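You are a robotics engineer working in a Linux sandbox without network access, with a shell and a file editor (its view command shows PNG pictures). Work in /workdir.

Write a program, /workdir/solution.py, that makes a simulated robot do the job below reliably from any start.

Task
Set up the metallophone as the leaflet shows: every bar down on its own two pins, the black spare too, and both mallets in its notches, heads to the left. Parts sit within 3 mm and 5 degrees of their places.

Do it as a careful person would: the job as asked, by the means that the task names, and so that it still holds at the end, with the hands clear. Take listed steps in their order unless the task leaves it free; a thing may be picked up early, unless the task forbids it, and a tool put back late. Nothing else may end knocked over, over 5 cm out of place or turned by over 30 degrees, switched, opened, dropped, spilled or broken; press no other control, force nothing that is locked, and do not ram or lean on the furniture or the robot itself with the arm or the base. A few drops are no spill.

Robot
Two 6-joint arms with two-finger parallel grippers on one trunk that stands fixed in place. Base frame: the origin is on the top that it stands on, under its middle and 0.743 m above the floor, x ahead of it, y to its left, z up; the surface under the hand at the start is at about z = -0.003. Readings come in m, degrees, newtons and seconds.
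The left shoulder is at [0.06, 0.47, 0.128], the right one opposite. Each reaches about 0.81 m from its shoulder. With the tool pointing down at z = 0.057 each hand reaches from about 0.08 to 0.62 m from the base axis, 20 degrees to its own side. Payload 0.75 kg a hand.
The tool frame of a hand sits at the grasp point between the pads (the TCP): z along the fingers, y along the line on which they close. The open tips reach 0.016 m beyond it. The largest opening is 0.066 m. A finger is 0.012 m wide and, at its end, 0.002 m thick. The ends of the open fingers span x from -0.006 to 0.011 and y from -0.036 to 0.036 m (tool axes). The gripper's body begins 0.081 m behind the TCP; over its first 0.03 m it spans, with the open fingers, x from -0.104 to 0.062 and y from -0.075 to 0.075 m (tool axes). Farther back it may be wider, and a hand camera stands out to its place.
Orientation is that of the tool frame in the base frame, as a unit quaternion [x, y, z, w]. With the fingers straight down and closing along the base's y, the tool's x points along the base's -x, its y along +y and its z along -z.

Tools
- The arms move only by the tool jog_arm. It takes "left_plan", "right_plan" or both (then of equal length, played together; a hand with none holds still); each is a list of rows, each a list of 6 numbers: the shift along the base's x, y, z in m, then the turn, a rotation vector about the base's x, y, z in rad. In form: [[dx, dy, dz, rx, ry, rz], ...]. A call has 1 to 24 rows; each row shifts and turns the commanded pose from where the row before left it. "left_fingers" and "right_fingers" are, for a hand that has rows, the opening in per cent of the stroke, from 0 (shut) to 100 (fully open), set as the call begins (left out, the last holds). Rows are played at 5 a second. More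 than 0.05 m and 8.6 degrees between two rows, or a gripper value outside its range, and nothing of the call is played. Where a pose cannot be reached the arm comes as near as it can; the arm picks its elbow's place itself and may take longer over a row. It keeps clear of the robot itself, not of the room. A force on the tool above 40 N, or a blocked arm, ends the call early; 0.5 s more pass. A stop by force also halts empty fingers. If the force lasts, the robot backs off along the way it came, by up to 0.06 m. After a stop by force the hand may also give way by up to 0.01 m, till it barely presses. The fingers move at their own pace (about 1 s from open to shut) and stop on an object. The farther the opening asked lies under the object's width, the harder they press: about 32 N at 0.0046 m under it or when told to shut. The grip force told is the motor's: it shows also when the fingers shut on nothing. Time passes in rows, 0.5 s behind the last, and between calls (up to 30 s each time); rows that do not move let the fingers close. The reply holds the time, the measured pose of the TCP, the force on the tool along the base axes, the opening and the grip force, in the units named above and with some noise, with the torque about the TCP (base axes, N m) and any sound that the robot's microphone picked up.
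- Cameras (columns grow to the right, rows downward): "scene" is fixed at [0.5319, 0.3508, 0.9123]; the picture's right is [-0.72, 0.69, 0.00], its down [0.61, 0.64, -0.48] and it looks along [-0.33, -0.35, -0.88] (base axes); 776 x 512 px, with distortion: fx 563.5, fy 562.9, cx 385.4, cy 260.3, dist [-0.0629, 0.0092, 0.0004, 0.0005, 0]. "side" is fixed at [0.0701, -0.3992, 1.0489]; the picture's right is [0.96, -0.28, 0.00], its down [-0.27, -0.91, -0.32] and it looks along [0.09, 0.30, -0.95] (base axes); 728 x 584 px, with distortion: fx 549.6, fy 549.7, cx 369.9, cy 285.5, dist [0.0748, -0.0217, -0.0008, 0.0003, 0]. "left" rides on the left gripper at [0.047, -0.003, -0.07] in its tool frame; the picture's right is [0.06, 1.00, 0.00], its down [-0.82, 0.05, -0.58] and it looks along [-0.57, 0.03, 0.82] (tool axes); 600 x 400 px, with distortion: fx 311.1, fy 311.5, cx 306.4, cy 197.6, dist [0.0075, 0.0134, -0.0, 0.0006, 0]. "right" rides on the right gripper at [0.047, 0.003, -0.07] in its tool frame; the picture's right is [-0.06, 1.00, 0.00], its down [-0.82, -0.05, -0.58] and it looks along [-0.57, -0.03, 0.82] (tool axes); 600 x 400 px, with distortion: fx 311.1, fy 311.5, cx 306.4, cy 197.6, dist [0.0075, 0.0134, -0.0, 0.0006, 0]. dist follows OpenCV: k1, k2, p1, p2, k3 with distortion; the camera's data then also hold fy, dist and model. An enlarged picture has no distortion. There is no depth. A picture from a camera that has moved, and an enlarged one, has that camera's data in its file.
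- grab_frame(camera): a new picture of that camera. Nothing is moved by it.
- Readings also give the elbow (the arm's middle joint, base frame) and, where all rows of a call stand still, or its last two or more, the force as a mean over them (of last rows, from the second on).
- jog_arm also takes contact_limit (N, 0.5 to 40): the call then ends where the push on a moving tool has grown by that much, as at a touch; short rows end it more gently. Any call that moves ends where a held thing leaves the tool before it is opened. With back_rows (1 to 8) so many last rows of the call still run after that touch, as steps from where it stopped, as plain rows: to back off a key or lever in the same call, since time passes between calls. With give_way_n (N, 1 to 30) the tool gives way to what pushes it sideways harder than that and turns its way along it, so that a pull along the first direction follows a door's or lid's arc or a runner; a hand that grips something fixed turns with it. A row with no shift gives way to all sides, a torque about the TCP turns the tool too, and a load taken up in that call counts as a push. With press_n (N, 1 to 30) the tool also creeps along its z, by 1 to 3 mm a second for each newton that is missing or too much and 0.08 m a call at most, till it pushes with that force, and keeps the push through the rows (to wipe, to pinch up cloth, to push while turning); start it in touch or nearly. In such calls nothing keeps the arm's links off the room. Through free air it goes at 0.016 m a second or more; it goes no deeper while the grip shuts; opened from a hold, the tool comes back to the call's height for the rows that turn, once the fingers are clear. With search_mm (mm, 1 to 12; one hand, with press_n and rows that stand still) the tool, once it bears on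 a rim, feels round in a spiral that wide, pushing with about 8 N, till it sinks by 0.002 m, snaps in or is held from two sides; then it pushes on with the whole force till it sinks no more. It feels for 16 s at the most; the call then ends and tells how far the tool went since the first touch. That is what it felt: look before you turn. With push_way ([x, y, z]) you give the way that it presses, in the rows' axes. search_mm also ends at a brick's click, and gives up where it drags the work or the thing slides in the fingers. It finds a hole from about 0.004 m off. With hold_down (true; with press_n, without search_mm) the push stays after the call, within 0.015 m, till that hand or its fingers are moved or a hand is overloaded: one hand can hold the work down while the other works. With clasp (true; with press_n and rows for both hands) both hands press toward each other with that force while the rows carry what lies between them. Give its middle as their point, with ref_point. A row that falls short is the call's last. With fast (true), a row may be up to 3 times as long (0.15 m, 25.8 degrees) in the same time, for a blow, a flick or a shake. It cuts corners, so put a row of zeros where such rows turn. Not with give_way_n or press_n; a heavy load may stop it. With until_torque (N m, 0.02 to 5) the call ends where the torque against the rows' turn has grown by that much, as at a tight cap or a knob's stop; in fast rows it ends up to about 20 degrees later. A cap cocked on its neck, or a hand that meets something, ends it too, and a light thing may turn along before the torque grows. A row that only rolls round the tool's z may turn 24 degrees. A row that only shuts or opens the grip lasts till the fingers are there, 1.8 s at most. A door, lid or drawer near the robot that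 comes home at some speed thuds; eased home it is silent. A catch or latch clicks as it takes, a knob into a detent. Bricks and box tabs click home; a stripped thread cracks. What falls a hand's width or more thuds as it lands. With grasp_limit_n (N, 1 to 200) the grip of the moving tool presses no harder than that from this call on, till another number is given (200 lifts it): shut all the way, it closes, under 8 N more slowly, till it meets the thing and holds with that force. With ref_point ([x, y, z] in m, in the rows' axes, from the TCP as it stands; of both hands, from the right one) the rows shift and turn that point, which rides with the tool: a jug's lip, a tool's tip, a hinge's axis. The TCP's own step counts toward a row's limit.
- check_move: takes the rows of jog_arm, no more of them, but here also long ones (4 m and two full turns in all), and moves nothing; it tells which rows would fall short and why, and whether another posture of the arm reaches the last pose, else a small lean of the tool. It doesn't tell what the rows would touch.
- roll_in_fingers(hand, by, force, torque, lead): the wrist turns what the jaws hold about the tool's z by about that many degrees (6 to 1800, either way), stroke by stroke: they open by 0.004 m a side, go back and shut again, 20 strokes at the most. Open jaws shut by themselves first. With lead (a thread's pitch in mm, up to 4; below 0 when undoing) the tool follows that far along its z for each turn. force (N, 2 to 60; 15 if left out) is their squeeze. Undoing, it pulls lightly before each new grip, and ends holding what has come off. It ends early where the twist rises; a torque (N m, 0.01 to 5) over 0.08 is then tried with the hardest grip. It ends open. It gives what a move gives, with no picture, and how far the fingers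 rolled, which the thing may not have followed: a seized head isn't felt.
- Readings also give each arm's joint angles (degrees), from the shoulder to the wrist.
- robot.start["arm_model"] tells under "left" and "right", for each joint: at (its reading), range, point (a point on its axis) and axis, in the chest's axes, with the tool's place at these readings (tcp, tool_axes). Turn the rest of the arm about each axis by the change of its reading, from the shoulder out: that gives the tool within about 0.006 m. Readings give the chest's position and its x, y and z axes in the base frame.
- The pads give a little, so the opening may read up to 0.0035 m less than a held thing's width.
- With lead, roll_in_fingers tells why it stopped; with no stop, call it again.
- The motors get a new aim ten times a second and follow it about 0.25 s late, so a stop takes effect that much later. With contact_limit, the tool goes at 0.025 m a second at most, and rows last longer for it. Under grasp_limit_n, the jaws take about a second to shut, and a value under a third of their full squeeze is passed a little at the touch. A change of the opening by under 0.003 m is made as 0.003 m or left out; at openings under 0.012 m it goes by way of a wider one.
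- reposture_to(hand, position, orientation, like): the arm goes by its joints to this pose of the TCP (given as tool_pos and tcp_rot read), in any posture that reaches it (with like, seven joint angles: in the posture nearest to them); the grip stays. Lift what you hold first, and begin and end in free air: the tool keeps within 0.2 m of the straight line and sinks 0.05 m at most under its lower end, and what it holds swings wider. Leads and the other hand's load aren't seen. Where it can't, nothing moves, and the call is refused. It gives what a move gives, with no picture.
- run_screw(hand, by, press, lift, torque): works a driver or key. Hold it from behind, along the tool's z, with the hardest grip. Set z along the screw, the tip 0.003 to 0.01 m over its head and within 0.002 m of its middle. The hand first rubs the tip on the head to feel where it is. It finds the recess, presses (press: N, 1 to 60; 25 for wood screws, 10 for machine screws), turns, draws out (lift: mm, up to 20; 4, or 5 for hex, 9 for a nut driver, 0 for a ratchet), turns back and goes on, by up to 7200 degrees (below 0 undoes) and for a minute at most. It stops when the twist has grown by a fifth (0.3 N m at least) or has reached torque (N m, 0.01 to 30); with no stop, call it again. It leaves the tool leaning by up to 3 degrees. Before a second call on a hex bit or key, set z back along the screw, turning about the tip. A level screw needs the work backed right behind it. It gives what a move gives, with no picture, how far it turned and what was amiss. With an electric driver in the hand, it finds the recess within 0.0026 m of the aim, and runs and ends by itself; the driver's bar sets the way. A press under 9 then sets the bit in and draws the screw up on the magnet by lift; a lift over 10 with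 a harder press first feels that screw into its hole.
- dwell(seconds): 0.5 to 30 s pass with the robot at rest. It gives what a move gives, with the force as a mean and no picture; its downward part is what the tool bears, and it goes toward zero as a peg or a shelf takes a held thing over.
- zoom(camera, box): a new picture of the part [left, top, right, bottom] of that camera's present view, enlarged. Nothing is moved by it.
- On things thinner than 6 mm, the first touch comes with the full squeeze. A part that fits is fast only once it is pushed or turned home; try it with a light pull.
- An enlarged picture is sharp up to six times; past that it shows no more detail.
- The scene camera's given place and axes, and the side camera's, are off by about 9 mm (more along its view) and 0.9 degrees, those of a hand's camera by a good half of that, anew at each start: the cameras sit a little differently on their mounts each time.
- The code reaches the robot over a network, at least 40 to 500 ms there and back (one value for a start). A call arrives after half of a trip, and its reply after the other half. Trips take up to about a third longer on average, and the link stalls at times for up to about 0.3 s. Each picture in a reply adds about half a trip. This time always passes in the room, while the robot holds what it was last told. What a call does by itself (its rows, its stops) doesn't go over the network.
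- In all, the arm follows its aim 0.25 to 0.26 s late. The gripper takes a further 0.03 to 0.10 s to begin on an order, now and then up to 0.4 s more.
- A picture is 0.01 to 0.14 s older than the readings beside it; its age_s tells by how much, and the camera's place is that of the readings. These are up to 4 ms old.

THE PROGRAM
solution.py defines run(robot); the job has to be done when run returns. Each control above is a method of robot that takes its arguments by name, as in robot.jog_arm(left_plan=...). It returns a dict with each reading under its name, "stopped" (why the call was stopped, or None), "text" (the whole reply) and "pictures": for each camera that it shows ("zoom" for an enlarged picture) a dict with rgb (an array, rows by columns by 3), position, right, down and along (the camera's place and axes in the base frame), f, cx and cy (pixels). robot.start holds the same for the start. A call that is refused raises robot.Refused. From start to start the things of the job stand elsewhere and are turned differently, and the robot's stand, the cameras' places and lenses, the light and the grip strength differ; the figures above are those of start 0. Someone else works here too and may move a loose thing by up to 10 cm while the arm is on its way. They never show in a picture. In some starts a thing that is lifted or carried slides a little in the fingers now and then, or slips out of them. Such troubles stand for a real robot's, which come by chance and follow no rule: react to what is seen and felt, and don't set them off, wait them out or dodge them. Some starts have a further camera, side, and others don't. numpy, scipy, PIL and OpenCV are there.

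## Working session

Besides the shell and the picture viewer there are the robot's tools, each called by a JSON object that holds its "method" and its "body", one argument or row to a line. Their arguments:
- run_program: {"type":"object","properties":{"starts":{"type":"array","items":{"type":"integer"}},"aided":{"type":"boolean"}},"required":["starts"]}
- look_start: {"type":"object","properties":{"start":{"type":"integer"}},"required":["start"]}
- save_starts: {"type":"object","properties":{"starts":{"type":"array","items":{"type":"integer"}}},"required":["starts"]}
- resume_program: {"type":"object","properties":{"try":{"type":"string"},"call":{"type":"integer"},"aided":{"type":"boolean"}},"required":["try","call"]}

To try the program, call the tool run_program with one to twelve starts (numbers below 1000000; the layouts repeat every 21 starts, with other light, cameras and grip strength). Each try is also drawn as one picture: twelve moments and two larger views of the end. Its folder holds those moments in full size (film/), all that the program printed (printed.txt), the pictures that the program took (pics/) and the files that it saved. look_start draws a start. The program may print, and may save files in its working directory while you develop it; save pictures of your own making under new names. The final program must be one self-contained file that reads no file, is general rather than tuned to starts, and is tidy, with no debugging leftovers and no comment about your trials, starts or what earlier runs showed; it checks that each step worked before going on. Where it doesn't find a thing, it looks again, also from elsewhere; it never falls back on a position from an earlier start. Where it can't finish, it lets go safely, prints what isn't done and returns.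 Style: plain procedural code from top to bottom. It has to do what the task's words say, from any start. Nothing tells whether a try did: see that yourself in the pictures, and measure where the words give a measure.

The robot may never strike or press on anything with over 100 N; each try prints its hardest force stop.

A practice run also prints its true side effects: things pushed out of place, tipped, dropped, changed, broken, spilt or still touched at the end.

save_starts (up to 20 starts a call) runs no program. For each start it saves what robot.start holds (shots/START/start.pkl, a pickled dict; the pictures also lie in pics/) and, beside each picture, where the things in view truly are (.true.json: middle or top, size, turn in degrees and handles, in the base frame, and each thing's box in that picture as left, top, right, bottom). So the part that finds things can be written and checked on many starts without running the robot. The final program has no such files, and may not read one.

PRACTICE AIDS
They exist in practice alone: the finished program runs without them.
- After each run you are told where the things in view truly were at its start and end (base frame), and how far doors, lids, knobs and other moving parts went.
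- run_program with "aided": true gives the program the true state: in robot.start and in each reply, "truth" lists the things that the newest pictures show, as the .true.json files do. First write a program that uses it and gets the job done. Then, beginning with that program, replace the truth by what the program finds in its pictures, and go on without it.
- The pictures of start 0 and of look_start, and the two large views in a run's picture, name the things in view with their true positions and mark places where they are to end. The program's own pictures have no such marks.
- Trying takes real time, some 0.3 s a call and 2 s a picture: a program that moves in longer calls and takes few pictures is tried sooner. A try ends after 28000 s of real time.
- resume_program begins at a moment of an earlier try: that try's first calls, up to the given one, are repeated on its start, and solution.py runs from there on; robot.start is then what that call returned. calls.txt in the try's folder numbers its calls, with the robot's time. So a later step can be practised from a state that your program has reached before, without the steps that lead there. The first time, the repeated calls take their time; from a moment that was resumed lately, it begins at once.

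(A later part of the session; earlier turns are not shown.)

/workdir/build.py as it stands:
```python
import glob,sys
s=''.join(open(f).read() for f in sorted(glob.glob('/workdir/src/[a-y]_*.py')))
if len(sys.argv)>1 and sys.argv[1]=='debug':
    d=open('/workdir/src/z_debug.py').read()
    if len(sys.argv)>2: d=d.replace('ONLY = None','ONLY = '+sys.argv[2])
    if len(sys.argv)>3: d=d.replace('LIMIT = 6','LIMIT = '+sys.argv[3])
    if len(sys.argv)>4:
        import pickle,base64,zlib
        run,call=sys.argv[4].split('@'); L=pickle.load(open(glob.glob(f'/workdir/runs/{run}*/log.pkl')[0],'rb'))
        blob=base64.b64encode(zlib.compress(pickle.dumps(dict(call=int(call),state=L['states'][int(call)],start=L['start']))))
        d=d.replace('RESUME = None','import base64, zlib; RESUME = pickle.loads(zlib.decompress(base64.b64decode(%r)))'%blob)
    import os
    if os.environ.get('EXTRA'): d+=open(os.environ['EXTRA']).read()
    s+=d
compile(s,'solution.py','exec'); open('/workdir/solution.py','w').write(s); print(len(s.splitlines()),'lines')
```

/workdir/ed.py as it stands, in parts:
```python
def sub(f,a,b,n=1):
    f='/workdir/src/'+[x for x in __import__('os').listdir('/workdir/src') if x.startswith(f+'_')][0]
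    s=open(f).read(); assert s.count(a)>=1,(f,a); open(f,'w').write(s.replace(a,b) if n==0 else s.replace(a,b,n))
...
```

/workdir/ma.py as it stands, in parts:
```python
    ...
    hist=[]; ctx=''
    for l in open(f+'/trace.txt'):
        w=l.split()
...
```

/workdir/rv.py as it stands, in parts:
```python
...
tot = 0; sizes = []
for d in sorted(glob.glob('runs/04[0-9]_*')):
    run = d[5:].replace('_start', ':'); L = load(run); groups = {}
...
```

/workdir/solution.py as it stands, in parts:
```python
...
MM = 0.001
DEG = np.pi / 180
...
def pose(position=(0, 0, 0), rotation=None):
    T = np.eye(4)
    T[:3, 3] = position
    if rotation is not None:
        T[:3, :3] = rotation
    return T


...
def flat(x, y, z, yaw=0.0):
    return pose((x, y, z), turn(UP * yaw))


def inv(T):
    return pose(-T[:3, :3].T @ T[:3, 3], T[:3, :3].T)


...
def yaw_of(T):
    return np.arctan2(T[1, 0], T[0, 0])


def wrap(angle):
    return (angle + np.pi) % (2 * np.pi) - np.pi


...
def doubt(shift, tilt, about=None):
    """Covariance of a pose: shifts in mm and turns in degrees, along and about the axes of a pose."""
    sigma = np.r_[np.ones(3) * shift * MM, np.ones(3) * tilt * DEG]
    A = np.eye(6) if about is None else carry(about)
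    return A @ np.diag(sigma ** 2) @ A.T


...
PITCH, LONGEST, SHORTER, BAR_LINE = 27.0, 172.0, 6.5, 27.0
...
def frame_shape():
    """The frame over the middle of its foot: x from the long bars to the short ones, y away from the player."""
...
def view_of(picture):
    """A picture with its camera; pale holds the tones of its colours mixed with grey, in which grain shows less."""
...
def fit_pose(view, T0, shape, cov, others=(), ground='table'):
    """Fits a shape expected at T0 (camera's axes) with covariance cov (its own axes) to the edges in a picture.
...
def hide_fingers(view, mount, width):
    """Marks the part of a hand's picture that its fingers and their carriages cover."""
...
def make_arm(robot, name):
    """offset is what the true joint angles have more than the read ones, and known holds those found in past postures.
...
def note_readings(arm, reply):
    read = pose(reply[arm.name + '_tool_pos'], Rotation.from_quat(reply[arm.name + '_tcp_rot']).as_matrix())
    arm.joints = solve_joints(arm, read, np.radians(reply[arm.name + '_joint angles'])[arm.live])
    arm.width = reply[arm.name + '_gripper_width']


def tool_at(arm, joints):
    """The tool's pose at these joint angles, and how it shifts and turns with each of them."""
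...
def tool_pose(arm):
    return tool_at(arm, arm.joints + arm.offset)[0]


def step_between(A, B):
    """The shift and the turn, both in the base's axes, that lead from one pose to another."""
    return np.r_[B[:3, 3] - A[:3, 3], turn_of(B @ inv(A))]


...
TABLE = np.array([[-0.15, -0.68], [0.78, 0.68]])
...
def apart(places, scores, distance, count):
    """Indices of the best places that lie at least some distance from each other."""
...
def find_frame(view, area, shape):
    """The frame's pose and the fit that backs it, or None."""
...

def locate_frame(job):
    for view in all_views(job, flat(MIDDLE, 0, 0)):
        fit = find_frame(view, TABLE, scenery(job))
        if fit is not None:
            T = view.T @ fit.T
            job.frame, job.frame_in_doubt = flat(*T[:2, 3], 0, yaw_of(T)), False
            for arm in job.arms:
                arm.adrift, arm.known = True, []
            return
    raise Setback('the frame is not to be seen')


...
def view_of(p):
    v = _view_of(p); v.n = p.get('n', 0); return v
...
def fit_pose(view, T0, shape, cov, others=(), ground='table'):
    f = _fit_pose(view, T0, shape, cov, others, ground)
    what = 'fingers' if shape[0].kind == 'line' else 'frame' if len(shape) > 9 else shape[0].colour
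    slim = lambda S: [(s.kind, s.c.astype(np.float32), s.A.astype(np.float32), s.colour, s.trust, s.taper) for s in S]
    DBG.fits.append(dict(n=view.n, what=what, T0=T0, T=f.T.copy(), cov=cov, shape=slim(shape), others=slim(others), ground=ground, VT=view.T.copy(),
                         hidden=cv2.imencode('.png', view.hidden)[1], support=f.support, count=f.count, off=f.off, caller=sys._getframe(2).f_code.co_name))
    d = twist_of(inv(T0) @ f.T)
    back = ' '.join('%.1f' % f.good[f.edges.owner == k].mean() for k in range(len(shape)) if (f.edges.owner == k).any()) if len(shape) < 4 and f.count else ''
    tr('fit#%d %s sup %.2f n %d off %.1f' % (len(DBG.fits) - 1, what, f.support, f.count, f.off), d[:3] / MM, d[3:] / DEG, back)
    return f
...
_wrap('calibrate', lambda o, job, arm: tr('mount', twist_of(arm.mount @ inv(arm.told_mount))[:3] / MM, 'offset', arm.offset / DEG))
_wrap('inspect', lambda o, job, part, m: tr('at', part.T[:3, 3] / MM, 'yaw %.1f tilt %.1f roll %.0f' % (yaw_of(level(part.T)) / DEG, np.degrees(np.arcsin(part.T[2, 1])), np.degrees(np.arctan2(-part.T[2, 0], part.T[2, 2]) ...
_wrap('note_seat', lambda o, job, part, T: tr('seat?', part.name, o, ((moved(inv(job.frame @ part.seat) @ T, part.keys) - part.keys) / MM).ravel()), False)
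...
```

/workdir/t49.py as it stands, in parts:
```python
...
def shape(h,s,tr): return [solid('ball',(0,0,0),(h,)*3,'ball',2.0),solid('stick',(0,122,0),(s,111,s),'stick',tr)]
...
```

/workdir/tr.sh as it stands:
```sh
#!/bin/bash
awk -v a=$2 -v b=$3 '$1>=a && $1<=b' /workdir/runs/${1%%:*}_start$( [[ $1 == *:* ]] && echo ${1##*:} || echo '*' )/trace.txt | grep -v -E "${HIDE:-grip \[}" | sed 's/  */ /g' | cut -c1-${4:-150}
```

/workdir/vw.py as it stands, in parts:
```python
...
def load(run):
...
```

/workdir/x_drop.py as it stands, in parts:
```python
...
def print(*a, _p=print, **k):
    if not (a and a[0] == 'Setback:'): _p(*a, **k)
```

```bash
cd /workdir && ls runs/044_start74/pics | grep -E "side|scene" | grep png | head; sed -n 1,110p src/e_find.py; python3 - <<'E'
import cv2,glob,numpy as np
a=cv2.imread(sorted(glob.glob('runs/044_start74/pics/*side.png'))[1]); b=cv2.imread(sorted(glob.glob('runs/044_start74/pics/*scene.png'))[1])
h=max(a.shape[0],b.shape[0]); p=lambda i:np.pad(i,((0,h-i.shape[0]),(0,0),(0,0)))
cv2.imwrite('m0.png',np.hstack([p(a),p(b)]))
E
```

```text
000_scene.png
000_side.png
004_side.png
005_scene.png
097_side.png
098_scene.png
103_side.png
104_scene.png
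189_side.png
190_scene.png


# ---------------------------------------------------------------- finding the things in a picture

HUES = {'red': 3, 'orange': 24, 'yellow': 47, 'green': 120, 'teal': 183, 'blue': 224, 'purple': 268}
TABLE = np.array([[-0.15, -0.68], [0.78, 0.68]])


def top_view(view, tones, area, height, step):
    """A level plane as seen from above: three channels of tone and one that is 1 where the picture shows it."""
    x, y = (np.arange(low, high, step) for low, high in np.transpose(area))
    points = moved(inv(view.T), np.stack(np.broadcast_arrays(x[None], y[:, None], height), -1)).astype(np.float32)
    pixels = project(view, points)
    seen = in_sight(view, pixels) & (points[..., 2] > 0.4 * norm(points))
    image = np.dstack([sample(cv2.GaussianBlur(tones, (0, 0), 0.6), pixels), seen.astype(np.float32)])
    return SimpleNamespace(image=image, corner=np.asarray(area[0]), step=step, height=height)


def strips(top, centres, yaws, across, along):
    """The top view on a grid (mm) about each of many places; the axes are place, along, across, channel."""
    side, way = np.c_[np.cos(yaws), np.sin(yaws)], np.c_[-np.sin(yaws), np.cos(yaws)]
    offsets = way[:, None, None] * np.reshape(along, (-1, 1, 1)) + side[:, None, None] * np.reshape(across, (-1, 1))
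    return sample(top.image, (centres[:, None, None] + offsets * MM - top.corner) / top.step)


def apart(places, scores, distance, count):
    """Indices of the best places that lie at least some distance from each other."""
    order, kept = np.argsort(-scores), []
    while len(order) and len(kept) < count:
        kept.append(order[0])
        order = order[norm(places[order] - places[order[0]]) > distance]
    return np.array(kept, int)


def bar_signs(top, centres, yaws, along, width):
    """Row by row along supposed bars: both sides show, an end shows, a hole or letter shows; and the tone there."""
    offsets = width / 2 + np.array([-2.8, 3, 7])
    grid = strips(top, centres, yaws, np.r_[-offsets[::-1], 0, offsets], along)
    far_left, near_left, left, middle, right, near_right, far_right = np.moveaxis(grid[..., :3], 2, 0)
    sides = np.minimum(np.maximum(norm(left - near_left), norm(left - far_left)),
                       np.maximum(norm(right - near_right), norm(right - far_right))) - norm(left - right)
    end = np.minimum(*(norm(np.roll(line, 2, 1) - np.roll(line, -2, 1)) for line in (left, right))) - 0.04
    peak = (end.clip(0) / cv2.dilate(end.clip(0.01), np.ones((1, 7), np.uint8))) ** 2
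    inside = (left + right) / 2
    spot = norm(middle - inside) - norm(left - right) / 2 - 0.03
    signs = np.stack([np.clip(sides / 0.15, 0, 1), np.clip(end / 0.15, 0, 1) * peak, np.clip(spot / 0.1, 0, 1)], -1)
    seen = grid[:, :, 1:-1, 3].min(2) > 0.99
    return np.where(seen[..., None], signs, np.float32([0.45, 0.05, 0.05])), inside, seen


def bar_pattern(length, along):
    """Weights of those signs for a bar of this length (mm)."""
    reach = np.abs(along)
    ends, holes, letter = np.abs(reach - length / 2), np.abs(reach - NODE * length), reach < 5
    bare = (reach < length / 2 - 6) & (reach > 10)
    parts = [(0, 0.4, reach < length / 2), (0, -0.1, (reach > length / 2 + 3) & (ends < 14)), (1, 0.3, ends < 1.6),
             (1, -0.8, bare), (2, 0.2, holes < 1.6), (2, 0.15, letter), (2, -0.4, bare & (holes > 6))]
    weights = np.zeros((len(along), 3), np.float32)
    for channel, weight, rows in parts:
        weights[:, channel] += weight * rows / rows.sum()
    return weights


def colour_misfit(tones, colour, white):
    """0 where a pale tone is that of a bar of this colour, rising to 1 where it can't be."""
    rgb = ((np.exp(tones @ np.linalg.inv(OPPONENT.T)) - 14) @ np.linalg.inv(PALER)).clip(1) / white
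    hue, strength, bright = cv2.cvtColor(rgb[None].astype(np.float32), cv2.COLOR_RGB2HSV)[0].T
    if colour == 'black':
        return np.clip((strength - 0.3) / 0.25, 0, 1) + np.clip((bright - 0.6) / 0.3, 0, 1)
    off = np.abs((hue - HUES[colour] + 180) % 360 - 180) / (7 if HUES[colour] < 60 else 13)
    return np.clip(0.08 * off ** 2, 0, 1) + np.clip((0.3 - strength) / 0.15, 0, 1)


def white_of(view):
    """The colour of the light, taken from the pale parts of a picture."""
    pixels = view.rgb[::4, ::4].reshape(-1, 3).astype(float) + 1
    pale = pixels[pixels.min(1) >= np.percentile(pixels.min(1), 88)].mean(0)
    return pale.mean() * (pale / pale.mean()) ** 0.5


def ink_on(view, T):
    """How much each spot in the middle of a bar's face differs from its paint, allowing for glare; None if it is hidden."""
    x, y = np.meshgrid(np.arange(-8, 8.1, 0.5), np.arange(9, -9.1, -0.5))
    pixels = project(view, moved(inv(view.T) @ T, np.stack([x, y, x * 0 + BAR_THICK / 2], -1) * MM))
    if not in_sight(view, pixels[4:-4, 4:-4]).all():
        return None
    patch = sample(view.pale, pixels)
    paint = np.median(patch[[0, -1]], (0, 1))
    return norm(patch - paint) / np.interp(paint[0], (3.0, 3.27), (1, 0.4))


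def letter_way(view, T, bar):
    """Above 0 if the bar's letter stands as T has it, below 0 if it stands on its head, 0 if it can't be read."""
    ink = ink_on(view, T)
    if ink is None or ink.max() < 0.1:
        return 0.0
    drawn = cv2.putText(np.zeros((120, 220), np.uint8), bar.letter, (15, 100), cv2.FONT_HERSHEY_SIMPLEX, 3.5, 255, 13)
    crops = []
    for image in (ink, drawn):
        left, high, wide, tall = cv2.boundingRect((image > 0.5 * image.max()).astype(np.uint8))
        crop = cv2.resize(image[high:high + tall, left:left + wide].astype(np.float32), (12, 12), interpolation=cv2.INTER_AREA)
        crops.append((crop - crop[::-1, ::-1]).ravel())
    return float(unit(crops[0]) @ unit(crops[1]))


def find_bars(view, area, bars, height, width=BAR_WIDTH):
    """Where each of these bars seems to lie within an area of the table: a list of (bar, pose, score).

    A bar that stands on edge is found with a smaller width (mm).
    """
```

View /workdir/m0.png

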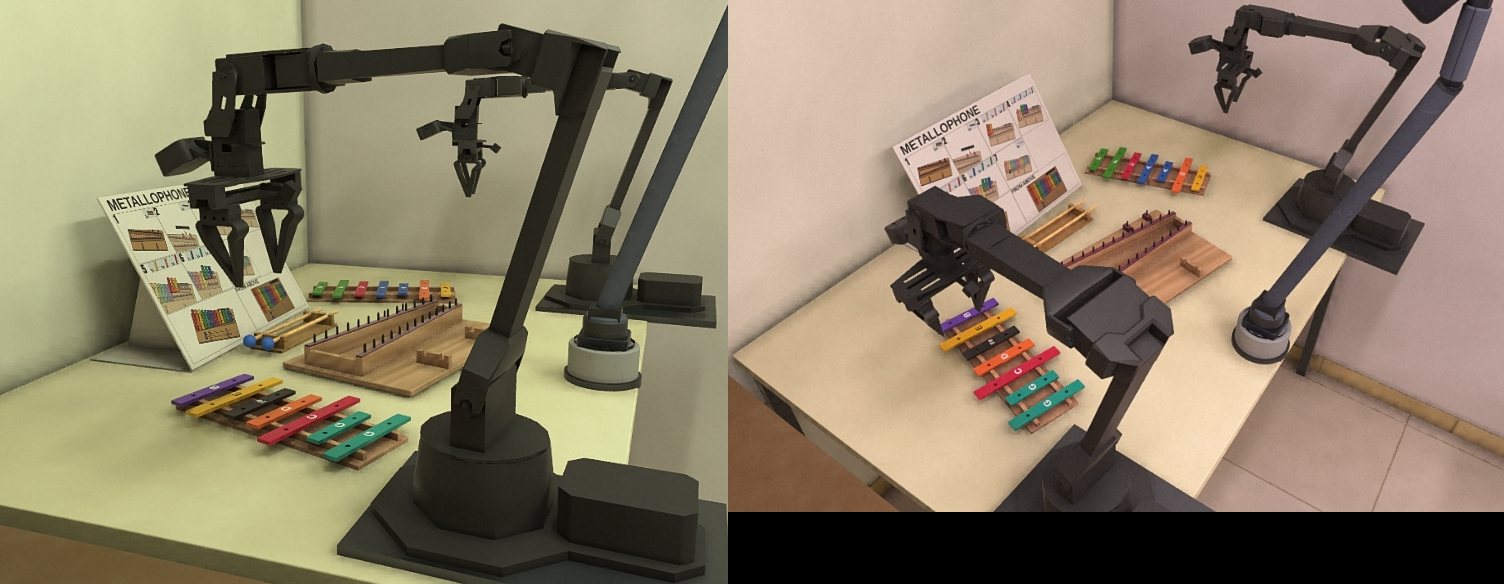

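```bash
cd /workdir && sed -n '/^def find_frame/,$p' src/e_find.py; sed -n '/^def frame_/,/^def find_frame/p' src/e_find.py | head -40; ls shots | tr '\n' ' '; ls shots/11 shots/11/pics 2>/dev/null; ls -d runs/0{3[0-9],4[0-4]}_start* | sed 's/runs.//;s/_start/:/' | tr '\n' ' '; head -c 600 ma.py
```

```text
def find_frame(view, area, shape):
    """The frame's pose and the fit that backs it, or None."""
    step, size, redness = 2.5 * MM, 180, np.float32([-0.15, 1, -0.4])
    top = top_view(view, view.tone, np.add(area, [[-size / 2 * step], [size / 2 * step]]), FELT * MM, step)

    def detail(image):
        return np.clip(cv2.GaussianBlur(image, (0, 0), 1) - cv2.GaussianBlur(image, (0, 0), 4), -0.1, 0.1)

    drawn = np.full((size, size), tone(COLOURS['wood']) @ redness, np.float32)
    for s in sorted((s for s in shape if s.kind == 'box'), key=lambda s: s.c[2]):
        corners = (s.c + np.array([(1, 1, 1), (1, -1, 1), (-1, -1, 1), (-1, 1, 1)]) @ s.A.T)[:, :2] / step + size / 2
        cv2.fillConvexPoly(drawn, np.int32(corners * 16), float(tone(COLOURS[s.colour]) @ redness), shift=4)
    seen = cv2.erode(top.image[..., 3], np.ones((5, 5), np.uint8))
    image, drawn, places, scores = detail(top.image[..., :3] @ redness) * seen, detail(drawn), [], []
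    for yaw in np.arange(0, 360, 2.5):
        pattern = cv2.warpAffine(drawn, cv2.getRotationMatrix2D((size / 2, size / 2), -yaw, 1), (size, size))
        _, score, _, at = cv2.minMaxLoc(cv2.matchTemplate(image, pattern, cv2.TM_CCORR))
        places.append([*(np.add(at, size / 2) * step + top.corner), 0.1 * np.cos(yaw * DEG), 0.1 * np.sin(yaw * DEG)])
        scores.append(score)
    places, fits = np.array(places), []
    for x, y, cos, sin in places[apart(places, np.array(scores), 0.012, 4)]:
        T = flat(x, y, 0, np.arctan2(sin, cos))
        fits.append(fit_pose(view, inv(view.T) @ T, shape, doubt([9, 3, 5], [1.5, 1.5, 1.2], pose((0, 0.027, 0.04)))))
    fit = max(fits, key=lambda fit: fit.support * fit.count)
    return fit if fit.support > 0.5 and fit.count > 40 else None
0 1 10 11 12 13 14 15 16 17 18 19 2 20 3 4 5 6 7 8 9 shots/11:
pics
start.pkl

shots/11/pics:
000_left.json
000_left.png
000_left.true.json
000_right.json
000_right.png
000_right.true.json
000_scene.json
000_scene.png
000_scene.true.json
000_side.json
000_side.png
000_side.true.json
030:24 031:34 032:34 033:13 033:15 033:19 033:20 033:5 033:7 034:7 035:7 036:5 037:100 037:101 037:102 037:105 037:109 037:111 037:117 038:102 039:103 039:104 039:106 039:107 039:108 039:110 040:42 040:43 040:44 040:45 040:46 040:47 040:48 040:49 040:50 040:51 041:41 041:52 041:53 041:54 041:55 041:56 041:57 041:58 041:59 041:60 041:61 041:62 042:64 042:68 042:69 042:70 042:79 042:81 042:82 042:83 043:63 043:65 043:66 043:67 043:71 043:72 043:73 043:74 043:75 043:76 043:77 043:78 044:74 import numpy as np, pickle, glob, re
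D={52:(305,33,311,197,353,-124,202,17),53:(312,-24,371,129,304,-188,210,-4),54:(210,-36,209,129,263,-191,138,-49),55:(278,-34,264,129,346,-183,208,-55),
56:(256,-80,236,83,330,-226,158,-110),57:(269,-62,261,-227,224,96,340,-52),58:(229,94,244,258,267,-64,157,89),59:(248,67,270,230,279,-93,145,63),
60:(243,-21,265,142,274,-181,139,-26),61:(228,-75,256,88,255,-238,123,-76),62:(211,-27,196,137,279,-177,141,-49),41:(211,-26,194,138,279,-176,110,-55),
81:(243,-21,265,142,275,-182,169,-24),70:(255,-53,228,110,331,-198,187,-78),69:(200,-58,232,103,222,-221,97,-55)
```

```bash
cd /workdir && python3 build.py >/dev/null && cat > fe.py <<'E'
import glob,pickle,json,re,sys,numpy as np
from solution import *
np.set_printoptions(suppress=True,precision=0,linewidth=200)
def truth(s):
    for f in glob.glob(f'shots/{s%21}/pics/*.true.json'):
        j=json.load(open(f)); j=j if isinstance(j,list) else j.get('things',j)
        for t in j:
            if 'frame' in t['name']: return t
out=[]
for d in sorted(glob.glob('runs/03[3-9]_*')+glob.glob('runs/04[0-9]_*')):
    try: L=pickle.load(open(d+'/log.pkl','rb'))
    except Exception: continue
    if L['first']: continue
    s=int(d.split('start')[1]); t=truth(s); mid=np.array([v for k,v in t.items() if 'middle' in k][0]); yaw=[v for k,v in t.items() if 'turn' in k][0]
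    robot=SimpleNamespace(start=L['start'])
    for p in robot.start['pictures'].values(): p['rgb']=np.zeros(p['rgb'],np.uint8)
    tr=open(d+'/trace.txt').read().splitlines()
    ms=[l for l in tr if ' mount ' in l][:2]
    ks=sorted(L['states']); st=pickle.loads(L['states'][ks[1]]); F=st['job']['frame']
    if sum('locate_frame' in l and int(l.split()[0])<ks[1] for l in tr)>1: continue
    ds=[];ys=[]
    for name,l in zip(('left','right'),ms):
        arm=make_arm(robot,name); n=int(l.split()[0]); arm.offset=np.radians([float(x) for x in l.split('offset')[1].strip(' []').split()])
        note_readings(arm,[m for m in L['moves'] if m[0]<=n][-1][2])
        e=step_between(tool_at(arm,arm.joints)[0],tool_pose(arm)); ds.append(e[:3]/MM); ys.append(e[5]/DEG)
    first=[f for f in L['fits'][:16] if f['caller']=='locate_frame' and f['what']=='frame']
    last=[f for f in first if f['n']==first[-1]['n']]; b=max(last,key=lambda f:f['support']*f['count'])
    e=(F[:2,3]-mid[:2])/MM; out.append(np.r_[e,ds[0][:2],ds[1][:2]])
    print(d[5:].replace('_start',':'),'sup %.2f'%b['support'],'err',e,'yaw %.1f'%(wrap(yaw_of(F)-yaw*DEG)/DEG),'L',ds[0],'R',ds[1],'rest',e-(ds[0]+ds[1])[:2]/2)
out=np.array(out); np.save('fe.npy',out)
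np.set_printoptions(precision=1)
o=out[:-1]
print('fixed',np.sqrt((o[:,:2]**2).mean(0)),'left',np.sqrt(((o[:,:2]-o[:,2:4])**2).mean(0)),'right',np.sqrt(((o[:,:2]-o[:,4:6])**2).mean(0)))
for g in (0.5,0.7,1): r=o[:,:2]-g*(o[:,2:4]+o[:,4:6])/2; print(g,r.mean(0),np.sqrt((r**2).mean(0)))
E
python3 fe.py
```

```text
Traceback (most recent call last):
  File "/workdir/fe.py", line 14, in <module>
    s=int(d.split('start')[1]); t=truth(s); mid=np.array([v for k,v in t.items() if 'middle' in k][0]); yaw=[v for k,v in t.items() if 'turn' in k][0]
                                                         ~~~~~~~~~~~~~~~~~~~~~~~~~~~~~~~~~~~~~~~~~^^^
IndexError: list index out of range
```

```bash
cd /workdir && head -c 500 shots/11/pics/000_scene.true.json
```

```text
{"time_s": 0.0, "things": [{"name": "metallophone frame", "centre": [0.312, -0.024, 0.02], "size": [0.38, 0.236, 0.058], "yaw": -102.0, "tilt": 0, "foot_top_z": [-0.009, 0.049], "box": [319, 183, 470, 341]}, {"name": "long red bar", "centre": [0.312, 0.34, 0.009], "size": [0.02, 0.172, 0.005], "yaw": -15.0, "tilt": 0, "foot_top_z": [0.007, 0.012], "box": [302, 139, 326, 184]}, {"name": "long orange bar", "centre": [0.41, -0.392, 0.009], "size": [0.02, 0.165, 0.005], "yaw": 18.0, "tilt": 0, "foot
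```

```bash
cd /workdir && sed -i "s/mid=np.array(\[v for k,v in t.items() if 'middle' in k\]\[0\]); yaw=\[v for k,v in t.items() if 'turn' in k\]\[0\]/mid=np.array(t['centre']); yaw=t['yaw']/" fe.py && python3 fe.py
```

```text
033:13 sup 0.89 err [12. -9.] yaw -0.1 L [ 9. -7.  4.] R [ 8. -5.  7.] rest [ 3. -2.]
033:15 sup 0.84 err [ -1. -14.] yaw -1.5 L [-1. -6.  5.] R [ -6. -11.  -0.] rest [ 2. -5.]
033:19 sup 0.78 err [  4. -15.] yaw -0.5 L [  2. -13.   8.] R [-3. -7.  8.] rest [ 4. -5.]
033:20 sup 0.84 err [-7.  1.] yaw 0.1 L [-10.  -2.   6.] R [-12.   2.   5.] rest [4. 1.]
033:5 sup 0.85 err [10.  1.] yaw -0.5 L [ 4. -6.  7.] R [ 9. -3.  5.] rest [3. 5.]
033:7 sup 0.86 err [-8. -7.] yaw -1.0 L [-10.  -9.  11.] R [ -9. -13.   8.] rest [1. 4.]
037:100 sup 0.63 err [-2. -7.] yaw 0.4 L [-11. -16.   2.] R [ -2. -13.   4.] rest [4. 7.]
037:101 sup 0.78 err [-5. 11.] yaw 0.3 L [-8. 11.  2.] R [-10.  13.   4.] rest [ 4. -1.]
037:102 sup 0.81 err [ 2. -8.] yaw -0.7 L [ -2. -14.   3.] R [ 4. -7.  1.] rest [1. 2.]
037:105 sup 0.82 err [9. 3.] yaw 0.3 L [ 7. -2. -2.] R [11. -0. -2.] rest [-1.  5.]
037:109 sup 0.91 err [-7. -2.] yaw -0.3 L [-3. -1.  1.] R [-11.  -2.   5.] rest [ 0. -0.]
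037:111 sup 0.79 err [-12.  -0.] yaw -0.3 L [-7.  8.  4.] R [-11.  -6.   4.] rest [-3. -1.]
037:117 sup 0.87 err [-5. -8.] yaw -0.8 L [ 2. -0. -3.] R [ -2. -11.  -2.] rest [-5. -2.]
039:103 sup 0.80 err [-6. -0.] yaw -0.4 L [-8.  2.  9.] R [-13.   8.   9.] rest [ 4. -5.]
039:104 sup 0.81 err [-4. -0.] yaw 0.7 L [-8. -3.  6.] R [-9. -0.  6.] rest [4. 1.]
039:106 sup 0.78 err [-1.  2.] yaw 0.1 L [-9. -3.  6.] R [-1. -2.  7.] rest [4. 4.]
039:107 sup 0.75 err [1. 5.] yaw 0.1 L [-6.  1.  2.] R [-6. 15. -0.] rest [ 7. -3.]
039:108 sup 0.86 err [10. 15.] yaw -0.9 L [11. 17.  9.] R [14. 13.  6.] rest [-3.  0.]
039:110 sup 0.81 err [-6.  3.] yaw -0.5 L [-11.  -3.   7.] R [-6. -2.  5.] rest [3. 5.]
040:42 sup 0.73 err [1. 6.] yaw 0.6 L [-1.  1. -2.] R [ 3.  2. -3.] rest [-1.  5.]
040:43 sup 0.94 err [-4. 10.] yaw -0.0 L [-12.   6.   6.] R [-4.  7.  8.] rest [4. 4.]
040:44 sup 0.87 err [-10.   6.] yaw 0.3 L [-18.   1.   3.] R [-17.  16.   0.] rest [ 7. -3.]
040:45 sup 0.79 err [10. -8.] yaw -0.5 L [10. -6. 10.] R [ 13. -10.   6.] rest [-2.  0.]
040:46 sup 0.83 err [-4. 13.] yaw -0.5 L [ 1. 14.  1.] R [-8. 13.  6.] rest [-0. -1.]
040:47 sup 0.89 err [-26.  -3.] yaw -1.2 L [-30.  -9.   8.] R [-28.  -8.   5.] rest [3. 5.]
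040:48 sup 0.67 err [-4.  2.] yaw 0.2 L [ 1. 11.  5.] R [-3. -3.  4.] rest [-3. -2.]
040:49 sup 0.81 err [-12. -12.] yaw -0.1 L [-14. -14.  10.] R [-11. -19.   9.] rest [1. 4.]
040:50 sup 0.78 err [ 6. -7.] yaw 0.8 L [  1. -11.   0.] R [ 11. -13.  -3.] rest [-0.  5.]
040:51 sup 0.81 err [7. 1.] yaw -0.1 L [8. 1. 5.] R [9. 3. 0.] rest [-1. -1.]
041:41 sup 0.84 err [-5.  4.] yaw 0.7 L [-8.  1.  6.] R [-9.  4.  5.] rest [3. 1.]
041:52 sup 0.84 err [13. -0.] yaw -0.4 L [8. 0. 1.] R [17. -2.  0.] rest [1. 1.]
041:53 sup 0.79 err [-1. -7.] yaw -0.1 L [-1. -3.  8.] R [-5. -3.  9.] rest [ 2. -5.]
041:54 sup 0.86 err [ 0. -8.] yaw -0.4 L [ 7. -0. -4.] R [  3. -11.  -2.] rest [-5. -2.]
041:55 sup 0.86 err [ 5. -2.] yaw 0.4 L [ 4. -1.  5.] R [2. 1. 6.] rest [ 3. -2.]
041:56 sup 0.80 err [12. -0.] yaw 0.4 L [15.  0.  8.] R [12. -6.  7.] rest [-1.  3.]
041:57 sup 0.87 err [-7. -2.] yaw -0.6 L [-8.  5.  5.] R [-10.   1.  -1.] rest [ 2. -4.]
041:58 sup 0.84 err [ 0. -3.] yaw 0.4 L [ -8. -11.   1.] R [ 1. -8.  4.] rest [4. 7.]
041:59 sup 0.80 err [-1.  3.] yaw 0.2 L [-3.  3.  2.] R [-5.  4.  4.] rest [ 4. -0.]
041:60 sup 0.83 err [ 0. 10.] yaw 0.3 L [-5.  5.  3.] R [ 3. 12.  1.] rest [1. 2.]
041:61 sup 0.87 err [6. 5.] yaw -0.3 L [5. 7. 9.] R [ 0. 12.  9.] rest [ 4. -4.]
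041:62 sup 0.86 err [12.  3.] yaw -0.4 L [10.  1.  5.] R [8. 3. 6.] rest [4. 1.]
042:64 sup 0.82 err [ 9. -2.] yaw -0.5 L [ 2. -5.  6.] R [ 8. -4.  8.] rest [4. 3.]
042:68 sup 0.78 err [10.  3.] yaw -0.9 L [ 4. -2.  7.] R [ 9. -2.  5.] rest [3. 5.]
042:69 sup 0.73 err [-12.   6.] yaw 0.3 L [-8. 15.  5.] R [-12.  -0.   4.] rest [-3. -1.]
042:70 sup 0.85 err [-20.  -0.] yaw -0.2 L [-22.  -2.  10.] R [-20.  -7.   8.] rest [1. 4.]
042:79 sup 0.85 err [-4. -1.] yaw 0.4 L [-13.  -9.   2.] R [-3. -7.  4.] rest [4. 7.]
042:81 sup 0.77 err [-1.  1.] yaw -0.0 L [-7. -4.  3.] R [2. 3. 1.] rest [1. 2.]
042:82 sup 0.82 err [  8. -16.] yaw -0.5 L [  7. -14.   8.] R [ 2. -7.  9.] rest [ 3. -6.]
042:83 sup 0.82 err [-0. -9.] yaw 0.0 L [ -3. -12.   6.] R [-4. -9.  6.] rest [4. 1.]
044:74 sup 0.56 err [ 4. 54.] yaw 0.6 L [ 3. 58.  9.] R [ 0. 59. 10.] rest [ 2. -4.]
fixed [8.4 7.1] left [4.6 4.8] right [3.5 4.7]
0.5 [0.5 0. ] [4.4 4.2]
0.7 [1.  0.3] [3.3 3.5]
1 [1.7 0.8] [3.2 3.6]
```

```bash
cd /workdir && HIDE="spot|worth|seat\?|misfit" ./tr.sh 044:74 333 343 130 | tail -22; python3 - <<'E'
import glob,pickle,numpy as np
L=pickle.load(open('runs/044_start74/log.pkl','rb'))
for n,kw,o in L['moves']:
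    if 336<=n<=344: print(n,len(kw.get('left_plan',[])),o['left_tool_pos'],o['left_force'],o['left_torque'],o['left_elbow'])
for d in sorted(glob.glob('runs/04[0-9]_*')):
    try: L=pickle.load(open(d+'/log.pkl','rb'))
    except Exception: continue
    B={}
    for f in L['fits']:
        if f['caller']=='locate_frame' and (f['n'] not in B or f['support']*f['count']>B[f['n']][0]*B[f['n']][1]): B[f['n']]=(f['support'],f['count'])
    print(d[5:].replace('_start',':'),' '.join('%d:%.2f/%d'%(n,*v) for n,v in B.items()),end=' | ')
E
```

```text
 334 863.8 fit#289 teal sup 0.96 n 116 off 1.5 [ 0.1 -0.5 -1.2] [-0.7 -7.3 -0.2] 1.0 0.8 0.9
 334 863.8 fit#290 teal sup 0.82 n 98 off 0.6 [-0.8 -1. -1.7] [-1.2 2.4 0.4] 0.9 0.7 0.5
 334 863.8 fit#291 teal sup 0.77 n 91 off 0.1 [0. 0.1 0.3] [ 0.1 -0.5 0. ] 0.9 0.4 0.4
 334 863.8 fit#292 teal sup 0.94 n 97 off 1.5 [ 0.2 -2.7 -3.5] [-0.3 -1.5 -1.9] 1.0 0.8 0.8
 334 863.8 at [198.5 380.1 -14. ] yaw -24.4 tilt 0.7 roll -0 
 334 863.8 plan left cost 9.0 way 1 place 30 open 28 lean 10 seat
 334 863.8 grasp
 336 871.1 down l [210.6 406.6 17.1] left [ 1.7 -1.8 0.3] [-0. 0.2 -0.3] w 27.3
 337 871.1 fit#293 teal sup 0.99 n 184 off 5.6 [-7.5 0.8 11.1] [-0.1 -0. 0.1] 1.0 1.0 1.0
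 337 871.1 tip [10.3 27.6 3.7] True
 338 875.3 down l [204. 410.4 28.2] left [-1.2 0.8 -1. ] [0.2 0.2 0.1] w 27.5
 339 875.3 fit#294 teal sup 0.98 n 191 off 1.1 [ 1. -1.8 -2.9] [ 0.1 0. -0. ] 1.0 1.0 0.9
 339 875.3 tip [-2.6 31.3 16.1] True
 340 878.3 go l [204.3 408.6 6.3] left [ 2.3 -0.7 5.3] [-0.7 -0.6 0. ] w 25.7
 341 878.3 fit#295 teal sup 1.00 n 210 off 1.1 [0.9 0.4 2.6] [-0.1 0. 0. ] 1.0 1.0 1.0
 341 878.3 tip [ 2. 29.1 -1.8] True
 342 880.4 !! stopped in row 5 (left hand): the force on the tool passed its limit at 42 N (the readings are from after the stop);
 342 880.4 SETBACK the left arm was stopped: stopped in row 5 (left hand): the force on the tool passed its limit at 42 N (the rea
 342 880.4 advance ======== long teal bar
 342 880.4 plan left cost 11.7 way -1 place -18 open 25 lean 30 seat
 342 880.4 inspect
 343 886.9 go l [207.1 407.7 104.2] left [-3. 1.2 -0.9] [-0. 0.5 0.1] w 24.6
336 19 [0.2527, 0.3869, 0.0277] [-0.4, 0.5, 5.9] [0.09, 0.03, -0.01] [0.058, 0.47, 0.4339]
338 15 [0.2432, 0.3959, 0.0407] [1.1, -0.6, 3.2] [0.04, 0.06, 0.02] [0.035, 0.477, 0.4331]
340 9 [0.2474, 0.3909, 0.0221] [-8.2, 4.6, 30.5] [0.14, -0.02, 0.01] [0.055, 0.4711, 0.4339]
342 8 [0.2479, 0.3904, 0.0224] [-2.2, 1.3, 8.5] [0.05, -0.09, 0.02] [0.055, 0.4711, 0.4339]
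343 11 [0.2396, 0.3966, 0.126] [-0.4, 0.5, -4.0] [-0.1, -0.11, -0.05] [-0.024, 0.493, 0.4211]
344 19 [0.2183, 0.3483, 0.1232] [-1.9, 4.4, -2.4] [-0.08, -0.04, -0.04] [0.031, 0.4988, 0.4309]
040:42 3:0.73/194 495:0.78/206 527:0.79/208 | 040:43 3:0.94/352 568:0.88/240 | 040:44 3:0.87/242 518:0.78/239 | 040:45 3:0.79/221 532:0.71/213 564:0.71/214 | 040:46 3:0.83/222 551:0.73/188 602:0.73/188 | 040:47 3:0.89/247 544:0.73/205 618:0.74/211 669:0.74/205 | 040:48 3:0.67/173 501:0.63/153 | 040:49 3:0.81/214 524:0.75/204 | 040:50 3:0.78/225 477:0.76/215 511:0.75/216 | 040:51 3:0.81/253 477:0.72/202 511:0.73/205 | 041:41 3:0.84/227 518:0.79/221 553:0.81/223 585:0.79/220 | 041:52 3:0.84/238 525:0.75/217 559:0.75/217 | 041:53 3:0.79/223 555:0.75/247 590:0.75/248 621:0.75/244 | 041:54 3:0.86/242 507:0.73/217 | 041:55 3:0.86/246 479:0.77/224 532:0.78/227 | 041:56 3:0.80/209 248:0.73/175 582:0.65/158 634:0.66/162 667:0.65/161 | 041:57 3:0.87/248 510:0.76/248 546:0.74/236 | 041:58 3:0.84/215 488:0.67/179 | 041:59 3:0.80/200 477:0.78/201 527:0.80/210 | 041:60 3:0.83/224 654:0.71/209 | 041:61 3:0.87/220 520:0.65/166 570:0.64/158 602:0.63/156 | 041:62 3:0.86/227 503:0.74/195 | 042:64 3:0.82/222 567:0.81/234 | 042:68 3:0.78/214 498:0.65/175 533:0.67/178 | 042:69 3:0.73/181 481:0.62/146 531:0.63/146 | 042:70 3:0.85/239 521:0.73/206 553:0.72/206 | 042:79 3:0.85/225 509:0.68/176 541:0.68/174 | 042:81 3:0.77/214 499:0.66/178 | 042:82 3:0.82/228 530:0.71/197 | 042:83 3:0.82/227 513:0.70/196 544:0.71/200 | 044:74 3:0.30/58 4:0.56/135 79:0.29/57 80:0.50/119 82:0.97/369 417:0.61/147 | 
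```

```bash
cd /workdir && cat > ff.py <<'E'
import glob,pickle,json,sys,numpy as np,time
from solution import *
np.set_printoptions(suppress=True,precision=0,linewidth=200)
def truth(s):
    for f in glob.glob(f'shots/{s%21}/pics/*.true.json'):
        for t in json.load(open(f))['things']:
            if 'frame' in t['name']: return t
for s in map(int,sys.argv[1:]):
    st=pickle.load(open(f'shots/{s}/start.pkl','rb')); t=truth(s); o=[]
    for c in ('side','scene','left','right'):
        if c not in st['pictures']: o.append('-'.ljust(30)); continue
        v=view_of(st['pictures'][c])
        if c in('left','right'):
            arm=make_arm(SimpleNamespace(start=st),c); hide_fingers(v,arm.mount,arm.width)
        f=find_frame(v,TABLE,frame_shape())
        if f is None: o.append((c[:2]+' none').ljust(30)); continue
        T=v.T@f.T; e=(T[:2,3]-t['centre'][:2])/MM
        o.append(('%s %.2f/%d %d,%d %d'%(c[:2],f.support,f.count,*e,wrap(yaw_of(T)-t['yaw']*DEG)/DEG)).ljust(30))
    print('%3d'%s,''.join(o),flush=True)
E
(python3 ff.py 0 1 2 3 4 5 6 7 8 9 10 > f0.txt &  python3 ff.py 11 12 13 14 15 16 17 18 19 20 > f1.txt; wait); cat f0.txt f1.txt
```

```text
  0 si none                       sc 0.63/181 16,10 0           le none                       ri 0.94/276 -7,15 -4          
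  1 si 0.67/169 -8,-1 0           sc none                       le none                       ri none                       
  2 si 0.67/176 0,-4 0            sc none                       le none                       ri 0.98/413 -1,-20 3          
  3 si 0.73/189 6,-14 0           sc 0.71/179 1,-9 0            le none                       ri none                       
  4 si 0.78/221 -9,-10 0          sc 0.71/182 19,-1 0           le none                       ri 0.98/360 6,-17 1           
  5 si 0.84/260 9,0 0             sc none                       le none                       ri 0.93/232 4,6 -1            
  6 si 0.86/237 0,13 0            sc 0.87/239 7,-1 0            le none                       ri none                       
  7 si 0.72/198 -8,-7 0           sc 0.78/197 -6,19 0           le none                       ri 0.87/230 6,3 0             
  8 si 0.87/271 8,-4 0            sc 0.52/160 -2,6 0            le none                       ri 0.86/237 -3,16 0           
  9 si 0.67/186 -13,3 0           sc 0.92/333 1,3 0             le 0.68/148 -3,-2 1           ri 0.94/265 -19,4 0           
 10 si 0.81/239 16,1 0            sc 0.82/189 -8,0 0            le none                       ri 0.93/302 -13,6 0           
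 11 si 0.91/255 7,10 0            sc 0.83/183 6,-3 0            le none                       ri none                       
 12 si 0.77/215 0,-1 0            sc 0.93/270 2,-12 0           le none                       ri none                       
 13 si 0.85/245 11,-8 0           sc 0.87/263 9,17 0            le 0.57/152 14,38 2           ri 0.95/340 5,-2 -4           
 14 si 0.59/137 -6,2 0            sc 0.92/280 -7,5 0            le none                       ri 0.99/313 13,9 -1           
 15 si 0.80/209 -1,-13 -1         sc none                       le none                       ri none                       
 16 si 0.82/205 7,-5 0            sc 0.77/205 -2,22 0           le none                       ri none                       
 17 si 0.88/254 -2,-2 1           sc 0.70/185 -3,10 0           le none                       ri none                       
 18 si 0.57/132 -7,1 0            sc 0.86/243 14,-17 0          le none                       ri none                       
 19 si 0.69/176 3,-16 0           sc 0.82/212 -1,-14 0          le none                       ri none                       
 20 si 0.84/217 -7,1 0            sc 0.85/218 -8,-1 0           le none                       ri none                       
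```

```bash
cd /workdir && cat ed.py && cat > e9.py <<'E'
from ed import *
sub('e','''    places, fits = np.array(places), []
    for x, y, cos, sin in places[apart(places, np.array(scores), 0.012, 4)]:
        T = flat(x, y, 0, np.arctan2(sin, cos))
        fits.append(fit_pose(view, inv(view.T) @ T, shape, doubt([9, 3, 5], [1.5, 1.5, 1.2], pose((0, 0.027, 0.04)))))
    fit = max(fits, key=lambda fit: fit.support * fit.count)
    return fit if fit.support > 0.5 and fit.count > 40 else None
''','''    places = np.array(places)
    starts = [flat(x, y, 0, np.arctan2(sin, cos)) for x, y, cos, sin in places[apart(places, np.array(scores), 0.012, 4)]]
    starts += [starts[0] @ pose((pins * PITCH * MM, 0, 0)) for pins in (-2, -1, 1, 2)]
    cov = doubt([9, 3, 5], [1.5, 1.5, 1.2], pose((0, 0.027, 0.04)))
    fit = max((fit_pose(view, inv(view.T) @ T, shape, cov) for T in starts), key=lambda fit: fit.support * fit.count)
    return fit if fit.support > 0.5 and fit.count > 40 else None
''')
E
python3 e9.py && python3 build.py && python3 - <<'E'
import pickle,json,cv2,time
from solution import *
import solution
np.set_printoptions(suppress=True,precision=1)
fp=solution.fit_pose
def spy(v,T,*a):
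    f=fp(v,T,*a); W=v.T@f.T; print('   %.2f %d'%(f.support,f.count),((v.T@T)[:2,3]-[.312,-.025])/MM,(W[:3,3]-[.312,-.025,0])/MM,'%.1f'%(yaw_of(W)/DEG)); return f
solution.fit_pose=spy
for n in ('004_side','005_scene','098_scene'):
    p=json.load(open(f'runs/044_start74/pics/{n}.json')); p['rgb']=cv2.imread(f'runs/044_start74/pics/{n}.png')[...,::-1]
    t=time.time(); print(n,p['position']); find_frame(view_of(p),TABLE,frame_shape()); print('%.1f s'%(time.time()-t))
E
(python3 ff.py 0 1 2 3 4 5 6 7 8 9 10 > f0.txt &  python3 ff.py 11 12 13 14 15 16 17 18 19 20 > f1.txt; wait); cat f0.txt f1.txt
```

```text
def sub(f,a,b,n=1):
    f='/workdir/src/'+[x for x in __import__('os').listdir('/workdir/src') if x.startswith(f+'_')][0]
    s=open(f).read(); assert s.count(a)>=1,(f,a); open(f,'w').write(s.replace(a,b) if n==0 else s.replace(a,b,n))
def redo(f,name,text):
    f='/workdir/src/'+[x for x in __import__('os').listdir('/workdir/src') if x.startswith(f+'_')][0]
    s=open(f).read(); a=s.index('\ndef '+name+'(')+1; b=s.find('\n\n\n',a); b=len(s)-1 if b<0 else b
    open(f,'w').write(s[:a]+text.strip('\n')+s[b:] if text else s[:a-3]+s[b:])
2100 lines
004_side [-0.1058, 1.1662, 0.3826]
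   0.28 54 [298.   5.] [295.    6.   -1.3] -56.4
   0.29 57 [323.  -22.5] [321.6 -23.1   1.6] -54.0
   0.30 58 [280.5  27.5] [280.8  26.6   2.1] -57.1
   0.21 39 [458.    7.5] [457.1   6.6  -0.7] 125.5
   0.27 53 [267.   49.2] [268.4  46.3   5.8] -56.9
   0.29 57 [282.5  27.1] [282.9  25.5   4. ] -56.5
   0.26 49 [313.5 -17.1] [314.3 -19.2  -1.2] -55.8
   0.29 55 [329.  -39.2] [325.9 -37.3  -4.6] -55.6
3.4 s
005_scene [-0.2441, 0.8622, 0.9082]
   0.56 135 [ 5.5 62.5] [ 3.8 55.1  0.9] -101.4
   0.12 36 [-57.  472.5] [-59. 465.   1.] -105.6
   0.14 40 [-44.5 322.5] [-46.3 323.5  -3.5] 71.9
   0.11 33 [-39.5 345. ] [-38.9 343.3   2. ] 69.7
   0.39 97 [ 17.2 115.2] [ 15.7 104.3   0.9] -101.9
   0.52 125 [11.3 88.9] [ 3.3 61.2  3.1] -102.0
   0.59 141 [-0.3 36.1] [ 4.7 51.6 -0.9] -101.3
   0.48 113 [-6.2  9.8] [-3.3 24.9  0.5] -102.3
3.0 s
098_scene [-0.2441, 0.8622, 0.9082]
   0.49 118 [ 5.5 62.5] [ 3.6 54.4  0.9] -101.2
   0.11 34 [-49.5 495. ] [-50.  489.    3.3] -103.8
   0.12 35 [-44.5 322.5] [-50.6 309.2  -2.5] 71.9
   0.16 33 [ 175.5 -135. ] [ 173.5 -128.2   -2.2] -70.6
   0.34 84 [ 17.2 115.2] [10.9 92.2  2.7] -102.8
   0.44 108 [11.3 88.9] [ 3.9 63.4  3.1] -102.3
   0.54 130 [-0.3 36.1] [ 4.9 51.6 -1.2] -101.3
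   0.47 111 [-6.2  9.8] [-1.5 28.4 -0.1] -101.9
2.8 s
  0 si none                       sc 0.63/181 16,10 0           le none                       ri 0.94/276 -7,15 -4          
  1 si 0.68/171 -7,1 0            sc none                       le none                       ri none                       
  2 si 0.68/179 0,-4 0            sc none                       le none                       ri 0.98/413 -1,-20 3          
  3 si 0.74/193 6,-13 0           sc 0.76/192 3,-5 0            le none                       ri none                       
  4 si 0.78/221 -8,-10 0          sc 0.74/191 18,-5 0           le none                       ri 0.98/360 6,-17 1           
  5 si 0.84/260 9,0 0             sc none                       le none                       ri 0.93/232 4,6 -1            
  6 si 0.87/238 0,13 0            sc 0.88/241 8,-2 0            le none                       ri none                       
  7 si 0.72/198 -8,-7 0           sc 0.85/214 -3,14 0           le none                       ri 0.87/230 6,3 0             
  8 si 0.87/271 9,-5 0            sc 0.52/160 -2,6 0            le none                       ri 0.86/237 -3,16 0           
  9 si 0.68/187 -12,3 0           sc 0.92/334 0,3 0             le 0.68/148 -3,-2 1           ri 0.94/265 -19,4 0           
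 10 si 0.81/239 16,1 0            sc 0.83/193 -6,-1 0           le none                       ri 0.93/302 -13,6 0           
 11 si 0.91/255 7,10 0            sc 0.83/183 6,-3 0            le none                       ri none                       
 12 si 0.77/215 0,-1 0            sc 0.93/270 1,-12 0           le none                       ri none                       
 13 si 0.86/247 11,-8 0           sc 0.92/277 13,15 0           le 0.87/225 25,7 2            ri 0.95/341 5,-2 -4           
 14 si 0.59/137 -6,2 0            sc 0.92/281 -6,5 0            le none                       ri 0.99/313 13,9 -1           
 15 si 0.80/209 -1,-13 -1         sc none                       le none                       ri none                       
 16 si 0.82/205 7,-5 0            sc 0.80/211 -1,19 0           le none                       ri none                       
 17 si 0.89/257 -2,-2 1           sc 0.72/190 -3,7 0            le none                       ri none                       
 18 si 0.57/133 -7,2 0            sc 0.86/243 14,-17 0          le none                       ri none                       
 19 si 0.71/180 4,-19 0           sc 0.85/218 0,-17 0           le none                       ri none                       
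 20 si 0.84/217 -7,1 0            sc 0.87/220 -7,-1 0           le none                       ri none                       
```

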